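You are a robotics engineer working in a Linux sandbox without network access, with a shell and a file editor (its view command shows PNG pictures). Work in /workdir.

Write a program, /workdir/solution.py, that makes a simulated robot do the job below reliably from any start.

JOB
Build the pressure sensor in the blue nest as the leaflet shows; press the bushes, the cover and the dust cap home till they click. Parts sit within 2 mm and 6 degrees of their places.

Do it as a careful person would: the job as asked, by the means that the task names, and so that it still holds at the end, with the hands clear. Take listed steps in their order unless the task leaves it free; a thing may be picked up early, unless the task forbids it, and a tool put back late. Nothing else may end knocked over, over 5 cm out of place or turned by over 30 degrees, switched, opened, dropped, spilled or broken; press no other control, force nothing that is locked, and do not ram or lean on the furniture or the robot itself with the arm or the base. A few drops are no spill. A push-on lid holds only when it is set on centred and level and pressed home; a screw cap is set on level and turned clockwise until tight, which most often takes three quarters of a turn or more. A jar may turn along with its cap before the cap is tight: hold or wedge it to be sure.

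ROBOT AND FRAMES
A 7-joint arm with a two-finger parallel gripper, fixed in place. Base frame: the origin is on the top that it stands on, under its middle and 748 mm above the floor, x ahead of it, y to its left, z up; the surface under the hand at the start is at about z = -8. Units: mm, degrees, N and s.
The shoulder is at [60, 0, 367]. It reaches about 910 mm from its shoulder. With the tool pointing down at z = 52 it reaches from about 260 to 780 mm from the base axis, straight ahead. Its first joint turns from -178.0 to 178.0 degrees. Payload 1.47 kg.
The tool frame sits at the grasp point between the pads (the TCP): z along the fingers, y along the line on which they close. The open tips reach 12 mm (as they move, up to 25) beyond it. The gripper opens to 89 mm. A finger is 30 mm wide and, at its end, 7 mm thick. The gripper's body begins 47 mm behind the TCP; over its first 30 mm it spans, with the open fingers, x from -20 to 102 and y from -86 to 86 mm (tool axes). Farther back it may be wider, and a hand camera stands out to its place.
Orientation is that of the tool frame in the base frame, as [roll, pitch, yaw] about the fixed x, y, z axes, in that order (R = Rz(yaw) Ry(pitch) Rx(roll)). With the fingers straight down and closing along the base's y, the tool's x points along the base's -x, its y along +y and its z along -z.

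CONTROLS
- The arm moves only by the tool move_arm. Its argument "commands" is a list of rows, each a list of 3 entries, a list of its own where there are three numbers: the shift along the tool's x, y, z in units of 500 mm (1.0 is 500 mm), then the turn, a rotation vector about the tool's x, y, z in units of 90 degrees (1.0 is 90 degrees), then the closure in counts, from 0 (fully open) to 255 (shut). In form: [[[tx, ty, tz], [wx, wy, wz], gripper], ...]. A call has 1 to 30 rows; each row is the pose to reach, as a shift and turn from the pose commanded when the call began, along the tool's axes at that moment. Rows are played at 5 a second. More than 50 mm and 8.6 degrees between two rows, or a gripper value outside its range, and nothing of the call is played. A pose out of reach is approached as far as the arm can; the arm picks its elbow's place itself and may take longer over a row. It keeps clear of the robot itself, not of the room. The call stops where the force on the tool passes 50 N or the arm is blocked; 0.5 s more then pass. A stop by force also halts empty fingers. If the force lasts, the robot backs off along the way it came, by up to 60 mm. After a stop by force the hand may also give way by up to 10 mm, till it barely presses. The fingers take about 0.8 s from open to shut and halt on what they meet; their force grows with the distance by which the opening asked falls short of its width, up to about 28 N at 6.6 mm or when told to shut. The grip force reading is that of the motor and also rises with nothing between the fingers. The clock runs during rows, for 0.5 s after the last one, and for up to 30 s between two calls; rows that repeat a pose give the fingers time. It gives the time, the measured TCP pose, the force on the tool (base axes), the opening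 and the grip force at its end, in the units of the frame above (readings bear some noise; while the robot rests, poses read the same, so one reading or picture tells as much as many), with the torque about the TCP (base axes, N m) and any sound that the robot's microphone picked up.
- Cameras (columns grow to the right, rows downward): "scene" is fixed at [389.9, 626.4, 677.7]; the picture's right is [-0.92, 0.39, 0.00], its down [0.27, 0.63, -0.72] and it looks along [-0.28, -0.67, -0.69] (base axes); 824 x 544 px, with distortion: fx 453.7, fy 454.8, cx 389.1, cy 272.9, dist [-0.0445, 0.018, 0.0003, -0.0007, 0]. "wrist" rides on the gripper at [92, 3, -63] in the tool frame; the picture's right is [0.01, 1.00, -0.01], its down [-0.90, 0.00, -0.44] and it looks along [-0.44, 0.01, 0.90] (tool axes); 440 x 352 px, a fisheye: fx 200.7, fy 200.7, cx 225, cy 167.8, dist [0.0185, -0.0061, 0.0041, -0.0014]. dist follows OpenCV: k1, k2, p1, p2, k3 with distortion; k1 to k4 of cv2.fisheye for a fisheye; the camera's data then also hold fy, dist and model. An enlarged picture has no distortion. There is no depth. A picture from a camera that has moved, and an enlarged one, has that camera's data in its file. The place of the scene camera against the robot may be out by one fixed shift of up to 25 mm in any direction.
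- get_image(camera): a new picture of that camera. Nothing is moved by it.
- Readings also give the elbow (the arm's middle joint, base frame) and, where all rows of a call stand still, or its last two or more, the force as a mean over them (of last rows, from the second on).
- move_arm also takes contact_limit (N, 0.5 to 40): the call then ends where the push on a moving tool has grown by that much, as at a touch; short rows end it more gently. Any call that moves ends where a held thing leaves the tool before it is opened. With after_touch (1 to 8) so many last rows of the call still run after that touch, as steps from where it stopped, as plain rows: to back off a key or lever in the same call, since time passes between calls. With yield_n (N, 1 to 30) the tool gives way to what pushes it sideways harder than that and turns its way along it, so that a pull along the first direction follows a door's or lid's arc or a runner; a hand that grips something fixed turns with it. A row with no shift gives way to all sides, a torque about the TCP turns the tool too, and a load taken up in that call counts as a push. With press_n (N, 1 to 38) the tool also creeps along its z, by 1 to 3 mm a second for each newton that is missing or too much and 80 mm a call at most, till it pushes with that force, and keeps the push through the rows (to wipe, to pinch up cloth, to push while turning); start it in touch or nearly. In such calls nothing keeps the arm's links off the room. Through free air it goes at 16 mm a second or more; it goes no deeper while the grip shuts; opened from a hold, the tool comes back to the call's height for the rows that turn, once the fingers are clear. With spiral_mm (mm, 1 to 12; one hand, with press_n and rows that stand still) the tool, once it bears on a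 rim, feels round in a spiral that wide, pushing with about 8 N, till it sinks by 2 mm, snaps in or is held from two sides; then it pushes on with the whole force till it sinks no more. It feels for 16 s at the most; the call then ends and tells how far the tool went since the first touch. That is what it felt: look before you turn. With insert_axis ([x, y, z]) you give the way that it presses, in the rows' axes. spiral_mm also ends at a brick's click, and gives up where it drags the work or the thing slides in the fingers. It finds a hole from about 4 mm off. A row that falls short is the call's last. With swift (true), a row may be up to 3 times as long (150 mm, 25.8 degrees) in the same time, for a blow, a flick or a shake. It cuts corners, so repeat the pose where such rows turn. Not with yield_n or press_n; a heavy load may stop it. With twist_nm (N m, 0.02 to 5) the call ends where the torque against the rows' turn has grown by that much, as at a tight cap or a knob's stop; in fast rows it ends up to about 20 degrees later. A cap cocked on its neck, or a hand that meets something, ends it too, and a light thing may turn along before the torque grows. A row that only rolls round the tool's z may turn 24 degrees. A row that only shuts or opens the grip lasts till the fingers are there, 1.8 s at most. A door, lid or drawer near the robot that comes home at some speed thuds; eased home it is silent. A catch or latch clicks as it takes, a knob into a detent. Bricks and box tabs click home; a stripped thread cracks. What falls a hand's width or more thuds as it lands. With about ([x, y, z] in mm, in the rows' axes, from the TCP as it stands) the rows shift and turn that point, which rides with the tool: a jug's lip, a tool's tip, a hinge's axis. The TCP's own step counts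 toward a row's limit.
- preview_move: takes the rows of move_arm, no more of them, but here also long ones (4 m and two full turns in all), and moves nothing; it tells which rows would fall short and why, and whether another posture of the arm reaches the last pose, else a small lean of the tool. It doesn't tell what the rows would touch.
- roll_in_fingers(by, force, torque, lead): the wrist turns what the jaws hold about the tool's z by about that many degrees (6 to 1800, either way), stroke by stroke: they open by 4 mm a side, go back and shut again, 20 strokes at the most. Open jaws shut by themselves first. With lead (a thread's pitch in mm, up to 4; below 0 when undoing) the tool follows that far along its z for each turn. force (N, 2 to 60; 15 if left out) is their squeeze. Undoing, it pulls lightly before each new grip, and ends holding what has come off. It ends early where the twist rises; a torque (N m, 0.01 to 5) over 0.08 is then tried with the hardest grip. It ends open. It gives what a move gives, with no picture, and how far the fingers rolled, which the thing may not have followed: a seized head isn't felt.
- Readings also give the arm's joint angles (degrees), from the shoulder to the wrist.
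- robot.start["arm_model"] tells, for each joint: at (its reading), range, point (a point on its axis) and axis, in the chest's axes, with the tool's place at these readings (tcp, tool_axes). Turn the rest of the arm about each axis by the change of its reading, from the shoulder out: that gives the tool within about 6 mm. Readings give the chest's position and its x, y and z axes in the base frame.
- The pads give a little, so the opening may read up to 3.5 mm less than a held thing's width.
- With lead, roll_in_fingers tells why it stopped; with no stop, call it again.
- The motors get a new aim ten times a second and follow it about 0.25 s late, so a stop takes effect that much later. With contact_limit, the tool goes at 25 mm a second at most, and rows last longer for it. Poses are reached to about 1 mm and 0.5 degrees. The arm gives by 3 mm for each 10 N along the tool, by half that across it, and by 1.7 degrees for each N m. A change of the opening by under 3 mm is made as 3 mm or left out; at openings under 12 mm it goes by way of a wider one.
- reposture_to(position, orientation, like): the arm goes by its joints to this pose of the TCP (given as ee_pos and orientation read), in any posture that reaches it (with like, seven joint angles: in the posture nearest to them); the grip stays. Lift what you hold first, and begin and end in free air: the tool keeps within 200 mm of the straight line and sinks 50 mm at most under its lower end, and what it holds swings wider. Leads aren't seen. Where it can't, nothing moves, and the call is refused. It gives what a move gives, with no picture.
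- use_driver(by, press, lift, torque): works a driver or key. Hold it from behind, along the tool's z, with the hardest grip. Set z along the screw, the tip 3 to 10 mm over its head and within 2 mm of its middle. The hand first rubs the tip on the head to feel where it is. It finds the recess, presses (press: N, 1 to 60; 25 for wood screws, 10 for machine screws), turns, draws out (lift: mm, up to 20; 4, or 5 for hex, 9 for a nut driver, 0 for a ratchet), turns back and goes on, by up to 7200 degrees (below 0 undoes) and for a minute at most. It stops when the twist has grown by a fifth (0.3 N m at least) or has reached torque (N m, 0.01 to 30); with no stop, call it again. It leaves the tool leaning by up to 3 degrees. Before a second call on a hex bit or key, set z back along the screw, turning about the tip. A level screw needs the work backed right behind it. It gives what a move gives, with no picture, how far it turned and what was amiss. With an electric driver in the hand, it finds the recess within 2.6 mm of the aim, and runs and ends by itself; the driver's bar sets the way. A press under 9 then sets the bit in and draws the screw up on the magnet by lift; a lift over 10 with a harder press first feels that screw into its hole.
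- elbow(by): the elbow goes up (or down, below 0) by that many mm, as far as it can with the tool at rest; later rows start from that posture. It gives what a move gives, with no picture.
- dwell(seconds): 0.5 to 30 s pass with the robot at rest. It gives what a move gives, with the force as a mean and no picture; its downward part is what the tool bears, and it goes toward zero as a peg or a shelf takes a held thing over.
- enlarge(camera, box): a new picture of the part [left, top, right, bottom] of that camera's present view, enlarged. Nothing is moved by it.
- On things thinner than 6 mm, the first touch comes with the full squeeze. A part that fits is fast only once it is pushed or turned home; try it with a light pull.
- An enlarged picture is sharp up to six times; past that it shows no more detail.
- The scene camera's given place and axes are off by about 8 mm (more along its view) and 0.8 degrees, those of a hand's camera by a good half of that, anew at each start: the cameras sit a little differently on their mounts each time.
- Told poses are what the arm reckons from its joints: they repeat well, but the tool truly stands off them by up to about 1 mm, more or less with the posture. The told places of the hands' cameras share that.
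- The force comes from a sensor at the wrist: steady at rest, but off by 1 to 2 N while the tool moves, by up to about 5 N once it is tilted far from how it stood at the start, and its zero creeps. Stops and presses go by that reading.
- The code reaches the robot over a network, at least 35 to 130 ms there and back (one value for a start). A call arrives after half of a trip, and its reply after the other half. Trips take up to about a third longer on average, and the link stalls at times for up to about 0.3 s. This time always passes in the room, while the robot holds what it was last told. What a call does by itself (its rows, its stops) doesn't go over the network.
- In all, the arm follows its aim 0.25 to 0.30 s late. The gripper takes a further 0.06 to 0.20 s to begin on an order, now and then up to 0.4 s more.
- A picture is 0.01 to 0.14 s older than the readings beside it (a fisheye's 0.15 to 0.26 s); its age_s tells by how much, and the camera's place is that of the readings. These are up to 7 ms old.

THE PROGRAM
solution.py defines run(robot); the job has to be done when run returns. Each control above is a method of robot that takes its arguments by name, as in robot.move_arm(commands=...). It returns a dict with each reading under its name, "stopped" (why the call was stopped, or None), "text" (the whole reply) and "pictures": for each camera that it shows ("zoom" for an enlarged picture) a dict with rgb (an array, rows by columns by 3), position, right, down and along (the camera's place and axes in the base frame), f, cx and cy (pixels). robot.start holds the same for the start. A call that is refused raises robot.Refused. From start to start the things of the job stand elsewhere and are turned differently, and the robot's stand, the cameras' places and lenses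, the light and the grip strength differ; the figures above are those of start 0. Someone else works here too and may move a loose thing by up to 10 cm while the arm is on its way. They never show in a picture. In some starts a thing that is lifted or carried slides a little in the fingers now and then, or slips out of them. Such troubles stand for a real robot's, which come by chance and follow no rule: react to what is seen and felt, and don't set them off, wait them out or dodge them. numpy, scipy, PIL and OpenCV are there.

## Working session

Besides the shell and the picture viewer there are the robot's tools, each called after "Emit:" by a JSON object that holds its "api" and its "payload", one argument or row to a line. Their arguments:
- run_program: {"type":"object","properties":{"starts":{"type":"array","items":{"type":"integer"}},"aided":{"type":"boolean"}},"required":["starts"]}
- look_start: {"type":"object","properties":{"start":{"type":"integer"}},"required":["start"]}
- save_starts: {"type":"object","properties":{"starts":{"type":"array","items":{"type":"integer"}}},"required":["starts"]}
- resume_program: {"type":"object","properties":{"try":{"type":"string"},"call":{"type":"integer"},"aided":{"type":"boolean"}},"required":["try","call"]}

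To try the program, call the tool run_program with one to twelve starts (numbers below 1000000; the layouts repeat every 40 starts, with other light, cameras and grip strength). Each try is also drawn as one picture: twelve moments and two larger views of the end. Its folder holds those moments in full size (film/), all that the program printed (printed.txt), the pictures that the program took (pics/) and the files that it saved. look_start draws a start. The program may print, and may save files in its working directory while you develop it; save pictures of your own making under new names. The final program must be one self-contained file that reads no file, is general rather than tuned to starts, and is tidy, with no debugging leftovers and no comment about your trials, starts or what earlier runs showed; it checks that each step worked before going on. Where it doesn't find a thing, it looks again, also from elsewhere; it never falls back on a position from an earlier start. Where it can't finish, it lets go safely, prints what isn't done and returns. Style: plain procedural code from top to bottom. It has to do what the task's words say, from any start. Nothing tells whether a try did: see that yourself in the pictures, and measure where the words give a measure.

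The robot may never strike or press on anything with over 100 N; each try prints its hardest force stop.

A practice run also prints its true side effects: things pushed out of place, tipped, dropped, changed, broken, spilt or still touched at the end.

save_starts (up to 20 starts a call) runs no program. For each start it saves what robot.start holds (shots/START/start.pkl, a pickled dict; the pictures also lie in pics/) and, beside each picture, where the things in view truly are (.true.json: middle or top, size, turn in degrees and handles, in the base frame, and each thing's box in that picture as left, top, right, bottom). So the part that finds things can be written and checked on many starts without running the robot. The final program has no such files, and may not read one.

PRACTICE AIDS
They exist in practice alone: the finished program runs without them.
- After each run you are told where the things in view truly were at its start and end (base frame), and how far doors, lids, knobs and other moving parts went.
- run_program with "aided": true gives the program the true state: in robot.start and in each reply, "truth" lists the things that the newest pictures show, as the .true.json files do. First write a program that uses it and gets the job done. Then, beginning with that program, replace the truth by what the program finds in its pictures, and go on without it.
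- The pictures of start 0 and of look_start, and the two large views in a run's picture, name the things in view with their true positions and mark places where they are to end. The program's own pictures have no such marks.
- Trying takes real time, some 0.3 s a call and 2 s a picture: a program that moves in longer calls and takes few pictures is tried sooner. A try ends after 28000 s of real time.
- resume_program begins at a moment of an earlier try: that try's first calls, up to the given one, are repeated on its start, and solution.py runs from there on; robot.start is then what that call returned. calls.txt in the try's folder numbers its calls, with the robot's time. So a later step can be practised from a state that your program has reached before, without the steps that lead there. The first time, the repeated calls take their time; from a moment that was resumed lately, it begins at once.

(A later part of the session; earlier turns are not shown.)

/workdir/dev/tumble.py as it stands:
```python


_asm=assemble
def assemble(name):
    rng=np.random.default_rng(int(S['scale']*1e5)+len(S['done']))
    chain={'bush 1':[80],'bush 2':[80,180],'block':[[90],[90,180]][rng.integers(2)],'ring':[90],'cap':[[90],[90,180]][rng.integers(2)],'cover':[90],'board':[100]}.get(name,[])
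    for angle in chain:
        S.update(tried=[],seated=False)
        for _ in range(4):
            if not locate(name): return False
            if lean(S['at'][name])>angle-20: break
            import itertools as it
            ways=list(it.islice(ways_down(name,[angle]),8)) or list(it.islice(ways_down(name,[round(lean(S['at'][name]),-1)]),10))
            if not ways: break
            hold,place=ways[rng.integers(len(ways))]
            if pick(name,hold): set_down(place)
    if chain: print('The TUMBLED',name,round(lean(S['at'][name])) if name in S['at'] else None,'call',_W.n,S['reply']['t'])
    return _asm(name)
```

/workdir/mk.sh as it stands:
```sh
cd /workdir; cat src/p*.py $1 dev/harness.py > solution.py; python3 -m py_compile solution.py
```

```bash
cd /workdir && cat src/p5*.py
```

```text
# ---------------------------------------------------------------- finding the parts

def shape_of(name):
    return S["shapes"][kind_of(name)]


def middle_of(name):
    return moved(S["at"][name], shape_of(name)["middle"])


def level_at(point):
    """The height of the bench, the tray or the nest under a point."""
    for name, half, top in (("tray", (125, 70), 8), ("nest", (80, 64), 0)):
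        if name in S["at"] and (abs(moved(inv(S["at"][name]), point)[:2]) < np.multiply(half, S["scale"])).all():
            return S["at"][name][2, 3] + top * S["scale"]
    return S["table"]


def surface_behind(point, eye):
    """Where the line of sight through a point meets the bench or what stands on it."""
    heights = S["table"] + np.arange(90, -0.1, -0.5)
    points = eye + np.outer((heights - eye[2]) / (point[2] - eye[2]), point - eye)
    behind = hidden(points, eye, surroundings("robot", "leaflet"))
    return points[behind.argmax() if behind.any() else -1]


def resting(kind, attitude, point, level):
    """The pose of a part in that attitude which rests on the level with its middle over the point."""
    form, turn = S["shapes"][kind], frame(turn=turn_of(attitude))
    x, y, _ = point - moved(turn, form["middle"])
    return frame((x, y, level - moved(turn, form["corners"])[:, 2].min())) @ turn


def grown(mask, size):
    return cv2.dilate(mask.astype(np.uint8), np.ones((size, size), np.uint8)) > 0


def blots_in(picture, middle, half):
    """Coloured and dark patches that may be parts, each as a place and the kinds that it may be."""
    colours, places, inside = top_view(picture, np.r_[middle[:2], S["table"] + 12], half, 2.0)
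    eye = eye_of(picture)[:3, 3]

    def behind(things):
        mask = hidden(places[::2, ::2].reshape(-1, 3), eye, things).reshape(inside[::2, ::2].shape)
        mask = cv2.resize(mask.astype(np.uint8), inside.shape[::-1], interpolation=cv2.INTER_NEAREST)
        return grown(mask, 9)

    inside &= ~behind([picture["hand"]] + [(shape_of(name), S["at"][name]) for name in ("robot", "leaflet")])
    if inside.sum() < 500:
        return []
    nest = behind([(shape_of("nest"), raised(S["at"]["nest"], 8))])
    colours = cv2.GaussianBlur(colours / np.median(colours[inside & ~nest], 0), (0, 0), 0.7)
    hue, saturation, value = cv2.split(cv2.cvtColor(colours, cv2.COLOR_RGB2HSV))
    blots = []
    for centre, least, join in ((128, 0.25, 4), (218, 0.33, 6), (28, 0.33, 2)):
        mask = inside & (saturation > least) & (abs(wrapped(hue - centre)) < 48) & ~(nest & (centre == 218))
        count, labels = cv2.connectedComponents(grown(mask, join).astype(np.uint8))
        for blot in (mask & (labels == label) for label in range(1, count)):
            if 18 < blot.sum() < 1200:
                tint = centre + np.median(wrapped(hue[blot] - centre))
                kinds = [kind for kind in HUES if abs(tint - HUES[kind]) < (20 if centre < 90 else 45)]
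                points = places[blot]
                ends = np.array_split(points[points[:, points.std(0).argmax()].argsort()], 2)
                pair = centre < 90 and np.ptp(points, axis=0).max() > 36
                blots += [(part.mean(0), kinds) for part in (ends if pair else [points])]
    plain = inside & ~nest & ~grown(saturation > 0.33, 3)
    light = np.log(np.minimum(value, 1.15) + 0.03)
    dark = cv2.morphologyEx(light * plain, cv2.MORPH_BLACKHAT, np.ones((51, 51), np.uint8))
    rough = cv2.morphologyEx(light, cv2.MORPH_GRADIENT, np.ones((3, 3), np.uint8))
    dark, rough = (cv2.GaussianBlur(np.minimum(layer, 0.5) * plain, (0, 0), 13) for layer in (dark, rough))
    peaks = (dark == cv2.dilate(dark, np.ones((25, 25), np.uint8))) & (dark > 0.14) & (rough > 0.075)
    return blots + [(place, ["housing", "cover"]) for place in places[peaks]]


def recognise(picture, kind, place, reach):
    """The likeness, or 0 if it is not there, and the pose of a part near the place: upright, tumbled or propped up."""
    form, eye = S["shapes"][kind], eye_of(picture)[:3, 3]
    others = [(shape_of(name), S["at"][name]) for name in ["nest"] + S["done"]]
    level = surface_behind(place, eye)[2]
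    if kind in STANDS and "tray" not in S["at"]:
        level = S["table"] + STANDS[kind][2] * S["scale"]
    point = eye + (place - eye) * (level + form["middle"][2] - eye[2]) / (place[2] - eye[2])

    def fit(angle):
        leans = [frame(turn=moved(spin(side), (angle, 0, 0))) for side in range(0, PERIODS[kind] * bool(angle % 180) or 1, 90)]
        guesses = [resting(kind, spin(yaw) @ leaning, point, level)
                   for leaning in leans for yaw in range(0, 360 if angle % 180 else PERIODS[kind] or 1, 6)]
        return match(picture, form, guesses, reach, (3, 3, 5, 4, 4, 4) if angle else (3, 3, 5, 0.3, 0.3, 4), others)[1]

    handled = S["done"] or S["tried"]
    fits = [fit(angle) for angle in (0,) + (LEANS[kind] if handled or kind in HUES else ())]
    if handled and max(likeness(picture, form, pose, others) for pose in fits) < 0.75:
        fits += [fit(angle) for angle in (15, 35, 60)]
    pose = max(fits, key=lambda pose: evidence(picture, form, pose, others) * (1.15 if lean(pose) < 3 else 1))
    print("   rec", picture["id"], kind, [(round(lean(f)), round(likeness(picture, form, f), 2), round(evidence(picture, form, f))) for f in fits])  # DEV
    share = likeness(picture, form, pose, others)
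    enough = 0.72 if kind in HUES and lean(pose) > 5 else 0.6
    return share * (share > enough and in_view(picture, kind, pose, others)), pose


def in_view(picture, kind, pose, others):
    """Whether enough of a part would show at this pose, and the picture has its colour there."""
    _, pixels, normals = outline(picture, S["shapes"][kind], pose, [picture["hand"]] + others)
    if len(pixels) <= 0.3 * len(outline(picture, S["shapes"][kind], pose, [picture["hand"]])[1]):
        return False
    colours = sampled(picture["smooth"], pixels + normals * np.array([-3, 3])[:, None, None])
    hue, saturation, _ = cv2.split(cv2.cvtColor(colours, cv2.COLOR_RGB2HSV))
    return kind not in HUES or ((abs(wrapped(hue - HUES[kind])) < 45) & (saturation > 0.35)).any(0).mean() > 0.3


def examine(place, kinds, reach):
    """Takes a close picture of a place and notes the missing part of one of these kinds that is there, if any."""
    picture = snap(place, reach + 0.5 * max(shape_of(kind)["size"] for kind in kinds))
    share, pose, kind = max((recognise(picture, kind, place, reach) + (kind,) for kind in kinds), key=lambda fit: fit[0])
    names = [name for name in STEPS if kind_of(name) == kind]
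    missing = [name for name in names if name not in S["at"]]
    if missing and share and all(norm((S["at"][name] - pose)[:2, 3]) > 12 for name in names if name in S["at"]):
        S["at"][missing[0]] = pose
        report(missing[0], [picture], share)  # DEV


def search(point):
    """Looks over the bench round a point and notes the parts that were not known there."""
    point = polar(np.clip(radius_of(point), 260, 720), np.clip(bearing(point - SHOULDER), -100, 105), S["table"])
    if not stand_over(point, 400):
        return
    picture = snap(point, 230)
    eye = eye_of(picture)[:3, 3]
    for place, kinds in blots_in(picture, point, 320):
        names = [name for name in STEPS if kind_of(name) in kinds]
        known = [name for name in names if name in S["at"]]
        gaps = [norm(np.cross(middle_of(name) - eye, place - eye)) / norm(place - eye) - 0.5 * shape_of(name)["size"]
                for name in known]
        if known != names and min(gaps, default=99) > 3:
            examine(place, kinds, 35 if "housing" in kinds else 20)


def search_anew(point):
    """Forgets the parts on the bench round a point, since they may have been moved, and looks for them again."""
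    for name in STEPS:
        if name in S["at"] and norm(middle_of(name) - point) < 120 < norm(middle_of(name) - middle_of("nest")):
            del S["at"][name]
    search(point)


def find_tray():
    """Finds the kitting tray from the soft parts that it holds."""
    guesses = []
    for a, b in itertools.combinations([name for name in STANDS if name in S["at"]], 2):
        turn = spin(bearing(middle_of(b) - middle_of(a)) - bearing(np.subtract(STANDS[b], STANDS[a])))
        x, y, _ = middle_of(a) - moved(turn, STANDS[a]) * S["scale"]
        guesses.append(frame((x, y, S["table"])) @ turn)
    for tilt in (0, 25):
        if guesses and "tray" not in S["at"] and stand_over(guesses[0][:3, 3], 280, 0, tilt):
            share, pose = match(snap(guesses[0][:3, 3], 150), shape_of("tray"), guesses, 5, (3, 3, 0.2, 0.1, 0.1, 3))
            print("TRAY", round(share, 2))  # DEV
            if share > 0.4:
                S["at"]["tray"] = pose


def search_bench(names):
    """Goes over the bench, patch by patch, till these parts are found."""
    patches = ((300, -110), (300, 110), (0, 110), (0, -110), (-280, 40), (-280, -150), (460, 0), (150, 0), (-150, 0),
               (-430, 100), (150, -240), (150, 220), (-150, 220), (460, 220), (460, -220))
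    for x, y in patches:
        if any(name not in S["at"] for name in names):
            search(moved(S["at"]["nest"], (x, y, 0)))
    return all(name in S["at"] for name in names)


def neighbours(*names):
    """What may hide some of these parts."""
    return surroundings(*names, "robot", "leaflet", "tray")


def close_up(name, margin=4):
    return snap(middle_of(name), 0.6 * shape_of(name)["size"] + margin)


def levelled(pose):
    return frame(pose[:3, 3], (0, 0, bearing(pose[:3, 0])))


def slid_to(picture, pose, height):
    """A pose moved along the line of sight to that height."""
    ray = pose[:3, 3] - eye_of(picture)[:3, 3]
    return frame(ray * (height - pose[2, 3]) / ray[2]) @ pose


def fit_upright(picture, form, pose, level, others):
    """Fits an upright part that rests on a known level; its size in the picture has a say in its height."""
    pose = best_fit(picture, form, slid_to(picture, levelled(pose), level), (1, 1, 1, 0.01, 0.01, 1), others)
    pose = slid_to(picture, pose, level + np.clip((pose[2, 3] - level) / 2, -0.35, 0.35))
    return refine(picture, form, pose, (1, 1, 0.001, 0.01, 0.01, 1), others, (4, 3, 2))


def in_nest(pose):
    return norm((pose[:3, 3] - middle_of("nest"))[:2]) < 60


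def sight(name):
    """Fits a part's pose to a close picture of it.  True if it is there."""
    form, others, picture = shape_of(name), neighbours(name), close_up(name, 6 + 0.3 * STEPS[name][2] * in_nest(S["at"][name]))
    heights = np.arange(0, STEPS[name][2] + 2, 3) if in_nest(S["at"][name]) else [0]
    _, pose = match(picture, form, [raised(S["at"][name], height) for height in heights], 8, (2, 2, 3, 4, 4, 4), others)
    pose = best_fit(picture, form, pose, (2, 2, 3, 4, 4, 4), others)
    if LEANS[kind_of(name)] and likeness(picture, form, pose, others) < (0.8 if kind_of(name) in HUES else 0.6):
        found, tumbled = recognise(picture, kind_of(name), middle_of(name), 8)
        if found and evidence(picture, form, tumbled, others) > 1.1 * evidence(picture, form, pose, others):
            pose = tumbled
    share = likeness(picture, form, pose, others)
    level = min(level_at(pose[:3, 3]), S["table"] + 15 * S["scale"], key=lambda z: abs(z - pose[2, 3]))
    if S["seated"] and in_nest(pose):
        # Fewer of its edges show once it is home, so that pose needs less evidence.
        seat = nearest_seat(name, pose)
        home = fit_upright(picture, form, seat, seat[2, 3], others)
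        if evidence(picture, form, home, others) > 0.75 * evidence(picture, form, pose, others):
            pose = home
    elif lean(pose) < 7 and abs(pose[2, 3] - level) < 5 and not in_nest(pose):
        upright = fit_upright(picture, form, pose, level, others)
        if likeness(picture, form, upright, others) > share - 0.12:
            pose = upright
    if not PERIODS[kind_of(name)]:
        pose = pose @ spin(-turn_of(inv(S["at"][name]) @ pose)[2])
    there = share > 0.5 and in_view(picture, kind_of(name), pose, others)
    if there:
        S["at"][name] = pose
    report(name, [picture], share)  # DEV
    return there


def locate(name):
    """Finds a part: where it was last seen, else round that spot, else on the nest or anywhere on the bench."""
    for _ in range(3):
        if name in S["at"]:
            point = middle_of(name)
            if any(stand_over(point, 170, *view) and sight(name) for view in ((0, -15), (50, 5))):
                return True
            del S["at"][name]
            search_anew(point)
            for place in [point] + list(moved(S["at"]["nest"], rectangle(-40, 40, -35, 35, 15))):
                if name not in S["at"] and stand_over(place, 300):
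                    examine(place, [kind_of(name)], 48)
        if not search_bench([name]):
            break
    return False
```

```bash
cd /workdir && cat src/p6*.py
```

```text
# ---------------------------------------------------------------- planning

def seats_of(name, heading=None):
    """The poses in which a part is home; a round one is turned as the heading says, or every way."""
    parent, place = STEPS[name][:2]
    seat = S["at"][parent] @ frame(np.multiply(place, S["scale"]))
    period = PERIODS[kind_of(name)]
    if not period and heading is not None:
        return [seat @ spin(heading - bearing(seat[:3, 0]))]
    return [seat @ spin(turn) for turn in range(0, 360, period or 15)]


def nearest_seat(name, pose):
    return min(seats_of(name, bearing(pose[:3, 0])), key=lambda seat: norm(turn_of(inv(seat) @ pose)))


def misfit(name):
    """A part's seat, and the part's pose in that seat as it is seen from here."""
    pose = S["at"][name]
    seat = nearest_seat(name, pose)
    return seat, inv(see_seat(name, seat) if norm((seat - pose)[:2, 3]) < 8 else seat) @ pose


def awkwardness(tool, opening, things):
    """What it costs to bring the open hand down to this pose, or infinity where it cannot be done."""
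    points = moved(raised(tool, 2), hand_points(opening))
    if points[:, 2].min() < S["table"] + 0.3:
        return np.inf
    room = clearance(points, things, 6)
    if room < 0.8 or clearance(points, [(shape_of("leaflet"), S["at"]["leaflet"])]) < 15:
        return np.inf
    beside = clearance(np.vstack([points, points + 9 * UP]), [(shape_of("robot"), S["at"]["robot"])], 15)
    if beside < 2.5 or posture(tool) is None or posture(backed(tool, LIFT)) is None:
        return np.inf
    tried = sum(norm((tool - other)[:3, 3]) < 4 and norm(turn_of(inv(other) @ tool)) < 20 for other in S["tried"])
    twist = abs(wrapped(bearing(tool[:3, 1]) + 90 - bearing(tool[:3, 3] - SHOULDER)))
    return twist / 45 + 4 / room + (15 - beside) / 3 + 20 * (beside < 6) + 4 * tried


def slant(tool):
    """What it costs that the fingers do not point straight down."""
    return 20 * (1 + tool[2, 2])


def grips_on(name, tilts):
    """Yields the ways in which the fingers can close on a part: cost, the tool's pose, and the width there."""
    for rank, (spot, depth, width, headings) in enumerate(GRIPS[kind_of(name)]):
        spot, depth, width = (np.multiply(value, S["scale"]) for value in (spot, depth, width))
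        for heading, tilt in itertools.product(headings, tilts):
            axes = S["at"][name] @ tool_frame(spot, heading, tilt)
            if abs(axes[2, 1]) > 0.45 or axes[2, 2] > -0.4:
                continue
            # Tilted fingers best take the part near their lower corner, and less deep if that corner needs the room.
            for share, shallow in itertools.product((1, 0.5, 0), (0, 0.5, 1)) if tilt else [(0, 0)]:
                corner, less = share * np.clip(30 * axes[2, 0], -12, 12), shallow * (depth - 1.75)
                tool = axes @ frame((corner, 0, depth - less - fingertip(width)))
                yield slant(tool) + 3 * shallow + rank // 2 + rank / 10, tool, width


def holds_on(name, grips):
    """The handiest of these grips that can be made: cost, the part's pose in the tool, width and opening."""
    holds, things = [], surroundings()
    for cost, tool, width in sorted(grips, key=lambda grip: grip[0]):
        if cost == np.inf or len(holds) > 120:
            break
        for gap in (11, 6):
            opening = max(width + gap, 12.5)
            total = cost + awkwardness(tool, opening, things) + 10 / gap
            if total < np.inf and clearance(moved(tool, hand_points(width + 2)), [(shape_of(name), S["at"][name])]) > 0:
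                holds.append((total, inv(tool) @ S["at"][name], width, opening))
                break
    return sorted(holds, key=lambda hold: hold[0])


def best_seat(name, grasp, width):
    """The cost and pose of the seat that is handiest for a part held like this."""
    let_go = max(STEPS[name][3], 0) * S["scale"]
    things = surroundings(name, "ring")
    return min(((awkwardness(raised(seat @ inv(grasp), let_go), max(width + 6, 12.5), things), seat)
                for seat in seats_of(name)), key=lambda option: option[0])


def free_spots(name, point):
    """Places on the bench with room for a part and the fingers, the nearest to the point first."""
    spots = [moved(S["at"]["nest"], (x, y, 0)) for x in range(-360, 481, 30) for y in range(-210, 211, 30)]
    spots = [np.r_[spot[:2], S["table"]] for spot in spots if 330 < radius_of(spot) < 580 and abs(bearing(spot)) < 80]
    reach = 0.5 * shape_of(name)["size"] + 35
    disc = np.vstack([circle(0, 0, radius, 1) for radius in np.arange(reach, 0, -9)])
    things = surroundings(name)
    spots = [spot for spot in spots if clearance(spot + disc, things, 6) > 5]
    return sorted(spots, key=lambda spot: norm(spot - point))[:12:2]


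def fall(name, grasp, attitude):
    """How far over the bench a part held like this, in that attitude, still is when the hand reaches the bench."""
    up = (attitude @ inv(grasp))[2]
    hand = (np.reshape(hand_boxes(20), (-1, 3, 2)) * up[:3, None]).min(2).sum(1).min() + up[3]
    return max(moved(attitude, shape_of(name)["corners"])[:, 2].min() - hand, 0)


def release(name, grasp, angle):
    """The cost and the attitude in which a part held like this is best let go, to settle gently at that lean."""
    options, slack = [(np.inf, None)], 27 if angle else SLACKS[kind_of(name)]
    for share, side in itertools.product(np.linspace(0, 1, 4), (1, -1)):
        attitude = frame(turn=side * (angle + share * slack) * grasp[1, :3])
        height = fall(name, grasp, attitude)
        if height < 7:
            options.append((slant(attitude @ inv(grasp)) + 1.5 * height + 6 * share ** 2, attitude))
    return min(options, key=lambda option: option[0])


def places_for(name, grasp, opening, angle, spots):
    """Yields the poses on these spots in which a part held like this can be let go, to settle at that lean."""
    things, (cost, attitude) = surroundings(name), release(name, grasp, angle)
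    for spot, turn in itertools.product(spots, (0, 30, -30, 60, -60, 90, -90, 135, -135, 180)) if cost < np.inf else ():
        handy = spin(turn + bearing(spot - SHOULDER) - bearing(middle_of("nest") - SHOULDER)) @ S["at"]["nest"]
        place = resting(kind_of(name), handy @ attitude, spot, S["table"] + fall(name, grasp, attitude))
        if awkwardness(place @ inv(grasp), opening, things) < 4.6:
            yield place


def ways_down(name, angles):
    """Yields ways to set a part down on the bench at one of these leans, the handiest first: a hold and a place."""
    for angle in angles:
        spots = free_spots(name, middle_of(name))
        grips = [(cost + release(name, inv(tool) @ S["at"][name], angle)[0], tool, width)
                 for cost, tool, width in grips_on(name, range(-180, 180, 10))]
        for hold in holds_on(name, grips)[:20]:
            for place in places_for(name, hold[1], hold[3], angle, spots):
                yield hold, place


def leans_of(name):
    return (0,) + LEANS[kind_of(name)]


def way_on(name):
    """A hold that takes a part straight home, with no place; else a hold and a place that right it; else None."""
    leaning = lean(S["at"][name])
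    for tilts in ((0,), (10, -10, 20, -20)) if leaning < 30 else ():
        holds = holds_on(name, grips_on(name, tilts))
        options = [(hold[0] + best_seat(name, *hold[1:3])[0], hold) for hold in holds[:24]]
        cost, hold = min(options + [(np.inf, None)], key=lambda option: option[0])
        if cost < 20:
            return hold, None
    return next(ways_down(name, [angle for angle in leans_of(name) if angle < leaning - 25]), None)


def plan_for(name):
    """The way on for a part, or else a hold and a place from which there is one; None if it cannot be gripped."""
    pose, plan = S["at"][name], way_on(name)
    if plan:
        return plan
    plans = list(itertools.islice(ways_down(name, [angle for angle in leans_of(name) if angle < lean(pose) + 40]), 40))
    for plan in plans + plans[:1]:
        S["at"][name] = plan[1]
        if way_on(name):
            break
    S["at"][name] = pose
    return plan


# ---------------------------------------------------------------- handling

def gripping():
    return S["width"] > 0.8 and S["reply"]["gripper_force"] > 0.8


def holding():
    """Whether the part is still between the fingers; if not, it is noted as lying under them."""
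    if S["held"] and (abs(S["width"] - S["grip width"]) > 2 or "left the tool" in str(S["reply"]["stopped"])):
        play([S["aim"]] * 4)
    if S["held"] and not gripping():
        name, pose = S["held"], S["tool"] @ S["grasp"]
        below = surface_behind(pose[:3, 3], pose[:3, 3] + 500 * UP)
        print("LOST", name, S["width"], pose[:3, 3].round())  # DEV
        S["at"][name], S["held"] = resting(kind_of(name), pose, below, below[2]), None
        glide(raised(S["aim"], 30), 5)
        open_to(60)
    return bool(S["held"])


def pick(name, hold):
    """Grips a part and lifts it.  True if the fingers got hold of it."""
    _, grasp, width, opening = hold
    S["tried"].append(S["at"][name] @ inv(grasp))
    open_to(opening)
    if not travel(backed(S["tried"][-1], LIFT)):
        return False
    play([S["aim"]])
    if not sight(name):
        return False
    tool = S["at"][name] @ inv(grasp)
    if norm(turn_of(inv(S["aim"]) @ tool)) > 15:
        return False
    glide(backed(tool, LIFT))
    if glide(backed(tool, 5), 4, contact_limit=4):
        if not glide(tool, 1.2, contact_limit=3):
            glide(raised(S["aim"], 0.8))
    print("  at grip", S["reply"]["ft_force"], (S["tool"] - tool)[2, 3].round(2), "slant", round(180 - lean(tool)))  # DEV
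    if (inv(S["tool"]) @ tool)[2, 3] < 3:
        # Squashed flat, a rubber ring would creep out of the fingers.
        open_to(0.58 * width if name in RUBBER else 0)
        play([S["aim"]])
        print("  grip", round(width, 1), S["width"], (inv(tool) @ S["tool"])[:3, 3].round(1))  # DEV
        if gripping() and (name in RUBBER or S["width"] > width - 3.8) and S["width"] < width + 3.5:
            S.update({"held": name, "grasp": inv(S["tool"]) @ S["at"].pop(name), "grip width": width})
            S["grasp"][1, 3] = grasp[1, 3]
        else:
            open_to(opening)
    if not S["held"] or glide(raised(S["aim"], 11), 4):
        glide(raised(backed(tool, LIFT - 11), 11), 12)
    return bool(S["held"])


def let_go():
    """Opens the fingers a little and draws them up and away."""
    S["at"][S["held"]] = S["tool"] @ S["grasp"]
    S["held"] = None
    open_to(max(S["grip width"], S["width"], 6) + 6.5)
    glide(raised(S["aim"], 10), 4)
    glide(raised(S["aim"], LIFT - 10))


def squashed():
    return S["held"] in RUBBER and S["width"] < S["grip width"] - 2


def held_shape():
    """The shape of the held part; a rubber ring is as narrow as the fingers have made it."""
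    if not squashed():
        return shape_of(S["held"])
    return joined([(shape_of(S["held"]), inv(S["grasp"]) @ np.diag([1, S["width"] / S["grip width"], 1, 1]) @ S["grasp"])])


def see_held():
    """Fits the held part's pose in the tool to a picture, also where it has slid or swung.  True if it fits."""
    form = held_shape()
    picture = snap(moved(S["tool"] @ S["grasp"], form["middle"]), 0.6 * form["size"] + 8)
    tool = picture["hand"][1]
    pinch = tool @ frame((0, 0, fingertip(S["width"]) - 4))

    def shifted(pose, by):
        return pinch @ frame(by[:3], by[3:]) @ inv(pinch) @ pose

    def fitted(pose, spread, reaches):
        view = (picture, form, functools.partial(shifted, pose), [picture["hand"]])
        return shifted(pose, adjust([view], spread, reaches))

    before = tool @ S["grasp"]
    pose = fitted(before, (1, 0.5, 0.3, 0.5, 1, 1), (14, 10, 6, 4, 3, 2))
    guesses = [shifted(before, (0, 0, z, 0, turn, 0)) for z in range(-9, 13, 3) for turn in range(-25, 26, 5)]
    slide = inv(pinch) @ match(picture, form, guesses, 16, (2, 2, 2, 2, 2, 2))[1] @ inv(before) @ pinch
    slid = shifted(before, (slide[0, 3], 0, slide[2, 3], 0, turn_of(slide)[1], 0))
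    slid = fitted(slid, (1, 0.5, 1, 0.5, 1.5, 1), (8, 6, 4, 3, 2))
    if evidence(picture, form, slid) > 1.1 * evidence(picture, form, pose):
        pose = slid
    share = likeness(picture, form, pose)
    change = inv(pinch) @ pose @ inv(before) @ pinch  # DEV
    print("  held", picture["id"], np.r_[change[:3, 3], turn_of(change)].round(2), round(share, 2))  # DEV
    mark(picture, S["held"], pose)  # DEV
    if share > 0.45:
        S["grasp"] = inv(tool) @ pose
    return share > 0.45


def see_seat(name, seat):
    """The seat as it is seen from here, next to the held part, by a fit of all that it belongs to."""
    names = S["done"] if STEPS[name][0] in ("housing", "board") else STEPS[name][:1]
    pose = S["at"][names[0]]
    form = joined([(shape_of(other), inv(pose) @ S["at"][other]) for other in names])
    others = neighbours(*names) + [(shape_of(name), S["tool"] @ S["grasp"])] * bool(S["held"])
    picture = snap(moved(seat, (0, 0, STEPS[name][2])), 0.5 * shape_of(name)["size"] + 32)
    seen = fit_upright(picture, form, pose, pose[2, 3], others)
    share = likeness(picture, form, seen, others)
    print("  seat", picture["id"], (S["tool"][:3, :3].T @ (seen - pose)[:3, 3]).round(2), turn_of(seen @ inv(pose))[2].round(2), round(share, 2))  # DEV
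    mark(picture, names[0], seen)  # DEV
    return seen @ inv(pose) @ seat if share > 0.3 else seat


def insert(name):
    """Sets the held part into its seat and lets go.  True if it went in."""
    entry, lowest, enough = np.multiply(STEPS[name][2:], S["scale"])
    if squashed():
        # It cannot enter, but it springs back round and drops on as the fingers open.
        lowest, enough = entry, entry + 2
    _, seat = best_seat(name, S["grasp"], S["grip width"])
    if not travel(raised(seat @ inv(S["grasp"]), entry + 28)) or not holding():
        return False
    see_held()
    if lean(seat @ inv(S["grasp"]) @ inv(S["aim"])) > 12 or best_seat(name, S["grasp"], S["grip width"])[0] == np.inf:
        return False
    glide(raised(seat @ inv(S["grasp"]), entry + 28))
    glide(raised(seat @ inv(S["grasp"]), entry + 4), 5, contact_limit=4)
    for x, y in ((0, 0), (0, 0), (1, 0), (-1, 0), (0, 1), (0, -1)):
        if not holding():
            return False
        see_held()
        tool = see_seat(name, seat) @ inv(S["grasp"]) @ frame((x, y, 0))
        if norm(turn_of(inv(S["aim"]) @ tool)) > 12:
            break
        glide(raised(tool, entry + 2), contact_limit=4)
        glide(raised(tool, lowest), 1.2, contact_limit=3)
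        off = inv(tool) @ S["tool"]  # DEV
        print("  down", (x, y), off[:3, 3].round(2), turn_of(off).round(1), S["reply"]["ft_force"])  # DEV
        if holding() and enough < S["tool"][2, 3] - tool[2, 3] < entry + 3 and name not in STANDS:
            play([S["aim"]] * 3, press_n=6, spiral_mm=2.5)
            off = inv(tool) @ S["tool"]  # DEV
            print("  spiral", off[:3, 3].round(2), turn_of(off).round(1), S["reply"]["ft_force"])  # DEV
        if not holding():
            return False
        if S["tool"][2, 3] - tool[2, 3] < enough:
            let_go()
            S["at"][name] = seat
            return True
        glide(raised(S["aim"], max(entry + 4 + tool[2, 3] - S["aim"][2, 3], 4)), 3)
        S["aim"] = S["tool"].copy()
    glide(raised(S["aim"], 24))
    return False


def set_down(place):
    """Sets the held part down on the bench: at this place, or else wherever it can be done."""
    for _ in range(4):
        if not holding():
            return
        if place is not None:
            S["tried"].append(place @ inv(S["grasp"]))
            if travel(raised(S["tried"][-1], LIFT)) and holding():
                see_held()
                tool = place @ inv(S["grasp"])
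                if glide(raised(tool, 30), contact_limit=4) and glide(raised(tool, 6), 4, contact_limit=4):
                    glide(raised(tool, -8), 1.2, contact_limit=3)
                if holding():
                    let_go()
                    search_anew(place[:3, 3])
        if holding():
            name, grasp, spots = S["held"], S["grasp"], free_spots(S["held"], S["tool"][:3, 3])
            place = next((place for angle in leans_of(name)
                          for place in places_for(name, grasp, S["grip width"] + 6, angle, spots)), None)


def push(floor, most, clicking):
    """Pushes down, harder and harder, till there is a click or the tool bears firmly at the floor height."""
    outward = moved(spin(bearing(S["aim"][:3, 3] - SHOULDER)), (1, 0, 0))
    start, force = S["aim"].copy(), 0.0
    origin = S["tool"]  # DEV
    for _ in range(50):
        if force > most - 2.5 or (S["seated"] if clicking else force > 14 and S["tool"][2, 3] < floor + 1):
            break
        start[2, 3] = S["aim"][2, 3] - GIVE_UP * 3
        play([frame(-GIVE_OUT * (force + 3) * outward) @ start] * 3)
        force = S["reply"]["ft_force"][2]
        print("  press", round(S["tool"][2, 3] - floor, 2), (inv(origin) @ S["tool"])[:2, 3].round(1), S["reply"]["ft_force"], S["seated"], S["width"])  # DEV
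        if "limit" in str(S["reply"]["stopped"]):
            break
    if not clicking:
        S["seated"] = abs(S["tool"][2, 3] - floor + 0.5) < 1.5
    glide(raised(S["tool"], 2), 2)
    if S["reply"]["ft_force"][2] > 2:
        glide(raised(S["aim"], GIVE_UP * S["reply"]["ft_force"][2] + 1), 2)
    print("  ease", round(S["tool"][2, 3] - floor, 2), (inv(origin) @ S["tool"])[:2, 3].round(1), S["reply"]["ft_force"], S["width"])  # DEV


def stiffness(tool):
    """What it costs that the arm is folded so tightly that it would not cushion the end of a click."""
    joints = posture(tool)
    return 0 if joints is None else 2 * max(joints[3] - 168, 0)


def press(name):
    """Presses a part that has entered its seat down with the fingertips."""
    seat, pose, clicking = seats_of(name)[0], S["at"][name], kind_of(name) in CLICKING
    top = moved(inv(seat) @ pose, shape_of(name)["corners"])[:, 2].max()
    tipping = bearing(pose[:3, 2] if lean(pose) > 5 else seat[:3, 3] - SHOULDER)
    for height, opening, headings, most in PUSHES[kind_of(name)]:
        height, opening = height * S["scale"], opening * S["scale"]
        if top < height - 3:
            continue
        tools = [seat @ tool_frame(UP * height, heading, tilt) @ frame((14 * np.sign(tilt), 0, -fingertip(opening)))
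                 for heading in headings for tilt in (0, 12, -12, 20, -20)]
        if name == "seal" and opening:
            # A ring can tip between two fingers, but not toward one of them.
            tools = [tool for tool in tools if abs(wrapped(bearing(tool[:3, 1]) - tipping, 180)) < 16]
        tool = min(tools, key=lambda tool: awkwardness(tool, opening, surroundings(name)) + 20 * slant(tool)
                   + clicking * stiffness(tool))
        clear = max(top, STEPS[name][2] * S["scale"] * bool(opening)) - height + 3
        S["tried"].append(tool)
        open_to(opening)
        if not travel(raised(tool, clear + 17)):
            return
        if glide(raised(tool, clear), 4, contact_limit=4):
            if opening:
                tool = see_seat(name, seat) @ inv(seat) @ tool
                glide(raised(tool, clear - 1))
            glide(raised(tool, -3), 1.2, contact_limit=3)
        push(tool[2, 3], most, clicking)
        open_to(opening and opening + 5)
        glide(raised(S["aim"], 12), 4)
        glide(raised(tool, clear + 20))
    S["at"][name] = seat


# ---------------------------------------------------------------- the job

def assemble(name):
    """Does one step of the leaflet, looking after each move at what came of it.  True once the part is home."""
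    kind, pressed = kind_of(name), 0
    S.update(seated=False, tried=[])
    for _ in range(20):
        if S["held"] or not locate(name):
            return False
        seat, off = misfit(name)
        aside, above, askew = norm(off[:2, 3]), off[2, 3], norm(turn_of(off))
        print(name, "misfit", np.round((aside, above, askew), 1), "t", S["reply"]["t"])  # DEV
        home = aside < 1.6 and abs(above) < 1.4 and askew < 4
        sure = S["seated"] or pressed > 1 or not pressed and kind not in CLICKING
        if home and sure or S["seated"] and kind in CLICKING and max(aside, above) < 3:
            if kind in CLICKING and not S["seated"]:
                print("The " + name + " looks home and bore the full push, but no click was heard.")
            S["at"][name] = seat @ raised(levelled(off), -above)
            return True
        if aside < 3 and above < STEPS[name][2] + 2 and askew < 25 and pressed < 2:
            press(name)
            pressed += 1
            continue
        hold, place = plan_for(name) or (None, None)
        point, pressed = middle_of(name), 0
        if hold is None or not pick(name, hold):
            search_anew(point)
            continue
        S["seated"] = False
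        if holding() and (place is not None or not insert(name)):
            set_down(place)
    return False


def build():
    """Does the job.  Gives what kept it from being finished, or None."""
    if not find_nest():
        return "the nest was not found"
    if not find_leaflet():
        return "the leaflet was not found"
    if not calibrate() and not calibrate():
        return "the nest could not be measured"
    search_bench(STEPS)
    find_tray()
    print("FOUND", [name for name in STEPS if name not in S["at"]], S["reply"]["t"])  # DEV
    for name in STEPS:
        if not assemble(name):
            return "the " + name + " could not be fitted, nor what follows it"
        S["done"].append(name)
    return None


def withdraw():
    """Lowers whatever is still held onto what is under it, lets go, and takes the hand up and clear."""
    if S["held"]:
        glide(raised(S["aim"], S["table"] - S["aim"][2, 3]), 4, contact_limit=4)
        let_go()
    travel(aloft(S["aim"], 260)[0])
    open_to(WIDE)


def run(robot):
    begin(robot)
    try:
        trouble = build()
    except robot.Refused as refusal:
        trouble = "the robot refused a call (%s) before these parts were fitted: " % refusal + ", ".join(
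            name for name in STEPS if name not in S["done"])
    withdraw()
    print("Not done: " + trouble + "." if trouble else "The sensor is built.")
```

```bash
cd /workdir && sh mk.sh dev/tumble.py && cat dev/sum.py && cat st.sh sk.sh rs.sh
```

```text
# per-run anomalies
exec(open('/workdir/dev/off.py').read())
import re
for r in runs(*sys.argv[1:]):
    T=open(r+'/trace.txt').read(); out=[]
    parts=re.split(r'#### == STEP ',T)
    if 'REFUSED' in parts[0]: out.append('survey refused%d'%parts[0].count('REFUSED'))
    m=re.search(r'FOUND (\[.*\])',parts[0])
    if not m or m.group(1)!='[]': out.append('unfound '+(m.group(1) if m else '?'))
    m=re.findall(r'TRAY (\S+)',parts[0])
    if not m or float(m[-1])<.55: out.append('tray %s'%m)
    m=re.findall(r'TOUCH (\S+)',parts[0])
    if len(m)!=1 or abs(float(m[0]))>1.2: out.append('touch %s'%m)
    for s in parts[1:]:
        name=s.split(' call')[0]; o=[]
        mis=[np.array(x.split(),float) for x in re.findall(r'misfit \[(.*?)\]',s)]
        for key,lim in (('at grip',1),('  down',1),('spiral \\[',0),('LOST',0),('REFUSED',0),('passed its limit',0),('  ease',2 if name=='seal' else 1),('blocked',0),('short',0),('thud',0)):
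            n=len(re.findall(r'^#### .*'+key,s,re.M))
            if n>lim: o.append(key.strip(' \\[')+str(n))
        if kind_of(name) in CLICKING and 'snap' not in s: o.append('NOCLICK')
        if mis and (mis[-1][0]>1.0 or abs(mis[-1][1])>1.0 or mis[-1][2]>2.5): o.append('end%s'%mis[-1])
        F=[float(x) for x in re.findall(r'####   press .*, (\S+)\] ',s)]
        if F and max(F)>36: o.append('F%.0f'%max(F))
        lo=[float(x) for x in re.findall(r'####   (?:held|seat) .* (\S+)$',s,re.M)]
        if lo and min(lo)<.5: o.append('like%.2f'%min(lo))
        if o: out.append(name+':'+','.join(o))
    P=load(r); last={}
    for p in P:
        for t in p['truth'] or []:
            if t['name'] in NM: last[NM[t['name']]]=(t,[h for h in p['truth'] if h['name']=='open housing'])
    tr=''
    for n,(t,h) in last.items():
        if n in('block','board','ring','gasket','seal') and h:
            H=frame(h[0]['centre'],(0,0,h[0]['yaw']))@frame(-shape_of('housing')['middle'])
            seat={'ring':(0,6,21.6),'seal':(0,0,42.6)}.get(n,STEPS[n][1])
            e=moved(inv(H),t['centre'])-np.multiply(seat,S['scale'])-shape_of(n)['middle']
            if norm(e)>1.1 or t['tilt']%180>2 and t['tilt']<178: tr+=' %s%s/%s'%(n,e.round(1),t['tilt'])
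    print(r[14:],'L%d'%(int(r.split('start')[1])%40),'OK' if 'is built' in T else 'FAIL',' | '.join(out),'TRUE'+tr if tr else '')
# st.sh RUN step
sh /workdir/tr.sh $1 | awk -v s="== STEP $2 " 'index($0,"== STEP")==1{p=index($0,s)==1} p' | grep -v "^   rec" | awk '/^  press/{n++; if(n>1&&n%4)next} !/^  press/{n=0} {print}' | cut -c1-130
# sk.sh RUN step: short form
sh /workdir/st.sh $1 "$2" | grep -v "REFUSED\|^  seat\|^  press\|^  ease" | sed 's/  at grip \[.*\] /  at /; s/; the commanded.*//; s/^  see \[\([0-9]*\)\]/ s\1/; s/ err \[.*\] tilt/ T/; s/^  held \([0-9]*\) \[\(.*\)\]/ h\1 [\2]/; s/  */ /g; s/\(grip [0-9.]* [0-9.]*\) .*/\1/' | tr '\n' ';' | sed 's/;[a-z]* *[12]* misfit/\nM/g'; echo
# rs.sh RUN from to [extra]
cd /workdir; (echo "RES=('$1','$2','$3')"; cat dev/res.py $4) > /tmp/res.py; sh mk.sh /tmp/res.py; grep "== STEP $2" runs/$1/trace.txt
```

Emit:
{"api": "run_program", "payload": {
  "starts": [142,151],
  "aided": true
}}

```text
start 142: the program ran to its end; ended at 2021 s after 1224 calls; force stops 0; side effects: none; picture: runs/044_start142/film.png
truly, at the start (base frame, mm): open housing middle [350.0, 91.0, 4.0], turned 126.0 degrees; contact block middle [441.0, -108.0, 0.0], turned -5.0 degrees; circuit board middle [118.0, -336.0, -1.0], turned -81.0 degrees; gel ring middle [299.0, -383.0, 10.0], turned -105.0 degrees; cover gasket middle [349.0, -481.0, 8.0], turned 72.0 degrees; stem seal middle [287.0, -431.0, 8.0], turned -100.0 degrees; stem cover middle [437.0, 290.0, 14.0], turned -3.0 degrees; flanged bush middle [381.0, -131.0, 0.0], turned 21.0 degrees; flanged bush middle [292.0, -597.0, 0.0], turned -11.0 degrees; dust cap middle [351.0, -432.0, 7.0], turned -122.0 degrees; leaflet middle [601.0, -196.0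, 124.0], turned -85.0 degrees
truly, at the end (base frame, mm): open housing middle [258.0, -103.0, 16.0], turned -88.0 degrees; cover gasket middle [271.0, -102.0, 21.0], turned 92.0 degrees; stem seal middle [271.0, -102.0, 48.0], turned -68.0 degrees; stem cover middle [271.0, -102.0, 47.0], turned -88.0 degrees; flanged bush middle [270.0, -62.0, 13.0], turned 43.0 degrees; flanged bush middle [273.0, -142.0, 13.0], turned -34.0 degrees; dust cap middle [271.0, -102.0, 65.0], turned 165.0 degrees; leaflet middle [601.0, -196.0, 124.0], turned -85.0 degrees; kitting board middle [341.0, -391.0, 0.0], turned -104.0 degrees
The TUMBLED bush 1 82 call 126 202.2
The TUMBLED bush 2 180 call 270 461.4
The TUMBLED block 0 call 557 971.0
The TUMBLED board 180 call 620 1088.6
The TUMBLED ring 0 call 798 1417.4
The TUMBLED cover 90 call 916 1602.5
The TUMBLED cap 91 call 1105 1896.4
The sensor is built.
real 2007 cpu 454

start 151: the program ran to its end; ended at 1723 s after 1068 calls; force stops 0; side effects: none; picture: runs/044_start151/film.png
truly, at the start (base frame, mm): open housing middle [133.0, 322.0, 4.0], turned -90.0 degrees; contact block middle [539.0, 418.0, 1.0], turned 154.0 degrees; circuit board middle [236.0, 360.0, -1.0], turned 12.0 degrees; gel ring middle [566.0, 245.0, 11.0], turned -5.0 degrees; cover gasket middle [659.0, 318.0, 9.0], turned -6.0 degrees; stem seal middle [620.0, 242.0, 9.0], turned -35.0 degrees; stem cover middle [23.0, 349.0, 16.0], turned -11.0 degrees; flanged bush middle [513.0, 300.0, 9.0], turned -86.0 degrees; flanged bush middle [765.0, 214.0, 0.0], turned 55.0 degrees; dust cap middle [468.0, 77.0, -1.0], turned -38.0 degrees; kitting board middle [568.0, 290.0, 1.0], turned -5.0 degrees
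truly, at the end (base frame, mm): open housing middle [319.0, 252.0, 17.0], turned 5.0 degrees; contact block middle [319.0, 246.0, 28.0], turned -175.0 degrees; circuit board middle [317.0, 272.0, 33.0], turned 5.0 degrees; gel ring middle [317.0, 271.0, 31.0], turned -88.0 degrees; cover gasket middle [318.0, 266.0, 24.0], turned 5.0 degrees; stem seal middle [621.0, 243.0, 9.0], turned -34.0 degrees; stem cover middle [54.0, 384.0, 13.0], turned -89.0 degrees; flanged bush middle [275.0, 262.0, 14.0], turned -61.0 degrees; flanged bush middle [360.0, 270.0, 14.0], turned 114.0 degrees; dust cap middle [468.0, 77.0, -1.0], turned -38.0 degrees; leaflet middle [357.0, 579.0, 124.0], turned 7.0 degrees
The TUMBLED bush 1 81 call 142 226.0
The TUMBLED bush 2 180 call 283 461.5
The TUMBLED block 180 call 467 766.7
The TUMBLED board 134 call 585 951.1
The TUMBLED ring 90 call 679 1106.8
The TUMBLED cover 132 call 825 1336.2
Not done: the cover could not be fitted, nor what follows it.
real 1764 cpu 547
```

```bash
cd /workdir && python3 dev/sum.py 044; for s in board ring cover; do echo "--- $s"; sh sk.sh 044_start151 $s; done
```

```text
044_start142 L22 OK survey refused10 | bush 1:at grip3,REFUSED9 | bush 2:at grip5,REFUSED8 | block:at grip7,spiral1,REFUSED5 | board:at grip4,REFUSED5 | ring:at grip4,REFUSED2 | cover:at grip3,REFUSED4 | cap:at grip3,spiral1 
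044_start151 L31 FAIL bush 1:at grip4 | bush 2:at grip6,spiral1 | block:at grip5,REFUSED3 | board:at grip3,REFUSED4 | ring:at grip3 | cover:at grip2,REFUSED69,NOCLICK,end[252.5   5.  146.4] TRUE ring[-0.3 -1.2 -0. ]/0 gasket[0.2 0.1 1.1]/1 seal[300.1 -49.2 -42.4]/0
--- board
== STEP board call 553; s134 0.94 lean 0.0 T 0; s135 0.83 lean 0.0 T 0; at 0.25 slant 40; grip 12.8 12.7; h136 [ 0.07 0.39 0.04 -0.62 0.07 -0.49] 0.86; s138 0.95 lean 134.3 T 134; s139 0.93 lean 134.0 T 134;The TUMBLED board 134 call 585 951.1; s140 0.92 lean 134.0 T 134
M [152.1 -19.9 168. ] t 953.3; s141 0.54 lean 133.7 T 134; at 0.12 slant 44; grip 38.5 38.4; h142 [ 0.09 0.07 -0.1 -0.12 -0.2 0.44] 0.56; s144 0.96 lean 0.0 T 0; s145 0.93 lean 0.0 T 0
M [155.9 -34.3 177.2] t 1005.4; s146 0.91 lean 0.0 T 0; at -0.04 slant 0; grip 12.8 12.7; h147 [ 0.29 0.23 0.08 -0.03 -0.12 -0.05] 0.81; h148 [ 0.16 -0.08 -0.14 0.07 0.19 0.04] 0.79; down (0, 0) [-0.55 -0.21 0.11] [-0.1 0.1 -0.1] [-0.2, 0.5, -0.2]; s150 0.9 lean 0.5 T 0
M [1. 0.8 0.6] t 1043.0;
--- ring
== STEP ring call 644; s152 1.0 lean 0.0 T 0; s153 0.99 lean 0.0 T 0; at 1.61 slant 60; grip 20.3 19.9; h154 [ 0.02 -0.1 0.62 -0.19 -0.23 0.77] 0.88; s156 1.0 lean 0.0 T 0; s157 0.95 lean 90.0 T 90; s158 0.91 lean 90.1 T 90;The TUMBLED ring 90 call 679 1106.8; s159 0.93 lean 90.1 T 90
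M [272.3 -25. 90.1] t 1109.0; s160 0.95 lean 90.2 T 90; at 0.2 slant 30; grip 20.3 19.9; h161 [ 0.45 0.26 0.26 0.38 0.56 -0.54] 0.91; s163 1.0 lean 0.0 T 0; s164 0.96 lean 0.1 T 0; s165 1.0 lean 0.0 T 0
M [277.1 -35.7 0. ] t 1159.6; s166 1.0 lean 0.0 T 0; at 0.29 slant 0; grip 20.3 20.3; h167 [ 0.51 0.14 -0.01 0.01 0.12 -0.92] 0.83; h168 [-0.04 0.05 -0.05 0.04 -0.05 -0.4 ] 0.8; down (0, 0) [-0.61 -0.07 -2.42] [0.2 0.2 0.2] [-0.2, 0.2, -0.3]; s170 0.94 lean 0.1 T 0
M [0.7 0.3 0.6] t 1196.6;
--- cover
== STEP cover call 793; s182 0.8 lean 0.0 T 0; s183 0.83 lean 0.0 T 0; at -0.49 slant 50; grip 16.1 15.2; h184 [ 0.14 0.07 -0.35 -0.22 -0.25 0.28] 0.86; s186 0.87 lean 127.8 T 133; s187 0.83 lean 132.5 T 133;The TUMBLED cover 132 call 825 1336.2; s188 0.95 lean 133.3 T 133
M [252.4 5.1 146.4] t 1338.3; s190 0.84 lean 132.0 T 133; s191 0.96 lean 133.3 T 133
M [252.5 5.1 146.4] t 1364.2; s193 0.78 lean 130.6 T 133; s194 0.96 lean 133.2 T 133
M [252.6 5.1 146.4] t 1388.0; s196 0.77 lean 130.5 T 133; s197 0.95 lean 133.2 T 133
M [252.7 4.9 146.4] t 1409.8; s199 0.83 lean 131.6 T 133; s200 0.96 lean 133.3 T 133
M [252.4 5.1 146.4] t 1433.1; s202 0.77 lean 130.7 T 133; s203 0.89 lean 134.4 T 133
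M [251.9 -1.7 146.4] t 1456.4; s204 0.3 lean 134.4 T 133; s206 0.82 lean 131.1 T 133; s207 0.82 lean 136.0 T 133
M [252.1 1.4 146.4] t 1484.2; s208 0.32 lean 136.0 T 133; s210 0.89 lean 130.4 T 133; s211 0.94 lean 133.3 T 133
M [252.4 5.1 146.4] t 1511.2; s213 0.81 lean 130.6 T 133; s214 0.82 lean 135.8 T 133
M [252. 1.2 146.4] t 1534.2; s216 0.88 lean 130.3 T 133; s217 0.97 lean 133.3 T 133
M [252.6 5. 146.4] t 1555.6; s219 0.84 lean 131.3 T 133; s220 0.97 lean 133.3 T 133
M [252.6 5. 146.4] t 1579.0; s222 0.8 lean 130.4 T 133; s223 0.95 lean 133.2 T 133
M [252.6 4.9 146.4] t 1606.2; s225 0.81 lean 130.8 T 133; s226 0.96 lean 133.2 T 133
M [252.5 5. 146.4] t 1628.5; s228 0.91 lean 132.3 T 133; s229 0.96 lean 133.3 T 133
M [252.5 4.9 146.4] t 1650.0; s231 0.82 lean 131.1 T 133; s232 0.95 lean 133.2 T 133
M [252.5 5. 146.4] t 1673.0; s233 0.77 lean 133.0 T 133; at -0.17 slant 33; grip 53.5 53.6;Not done: the cover could not be fitted, nor what follows it.;
```

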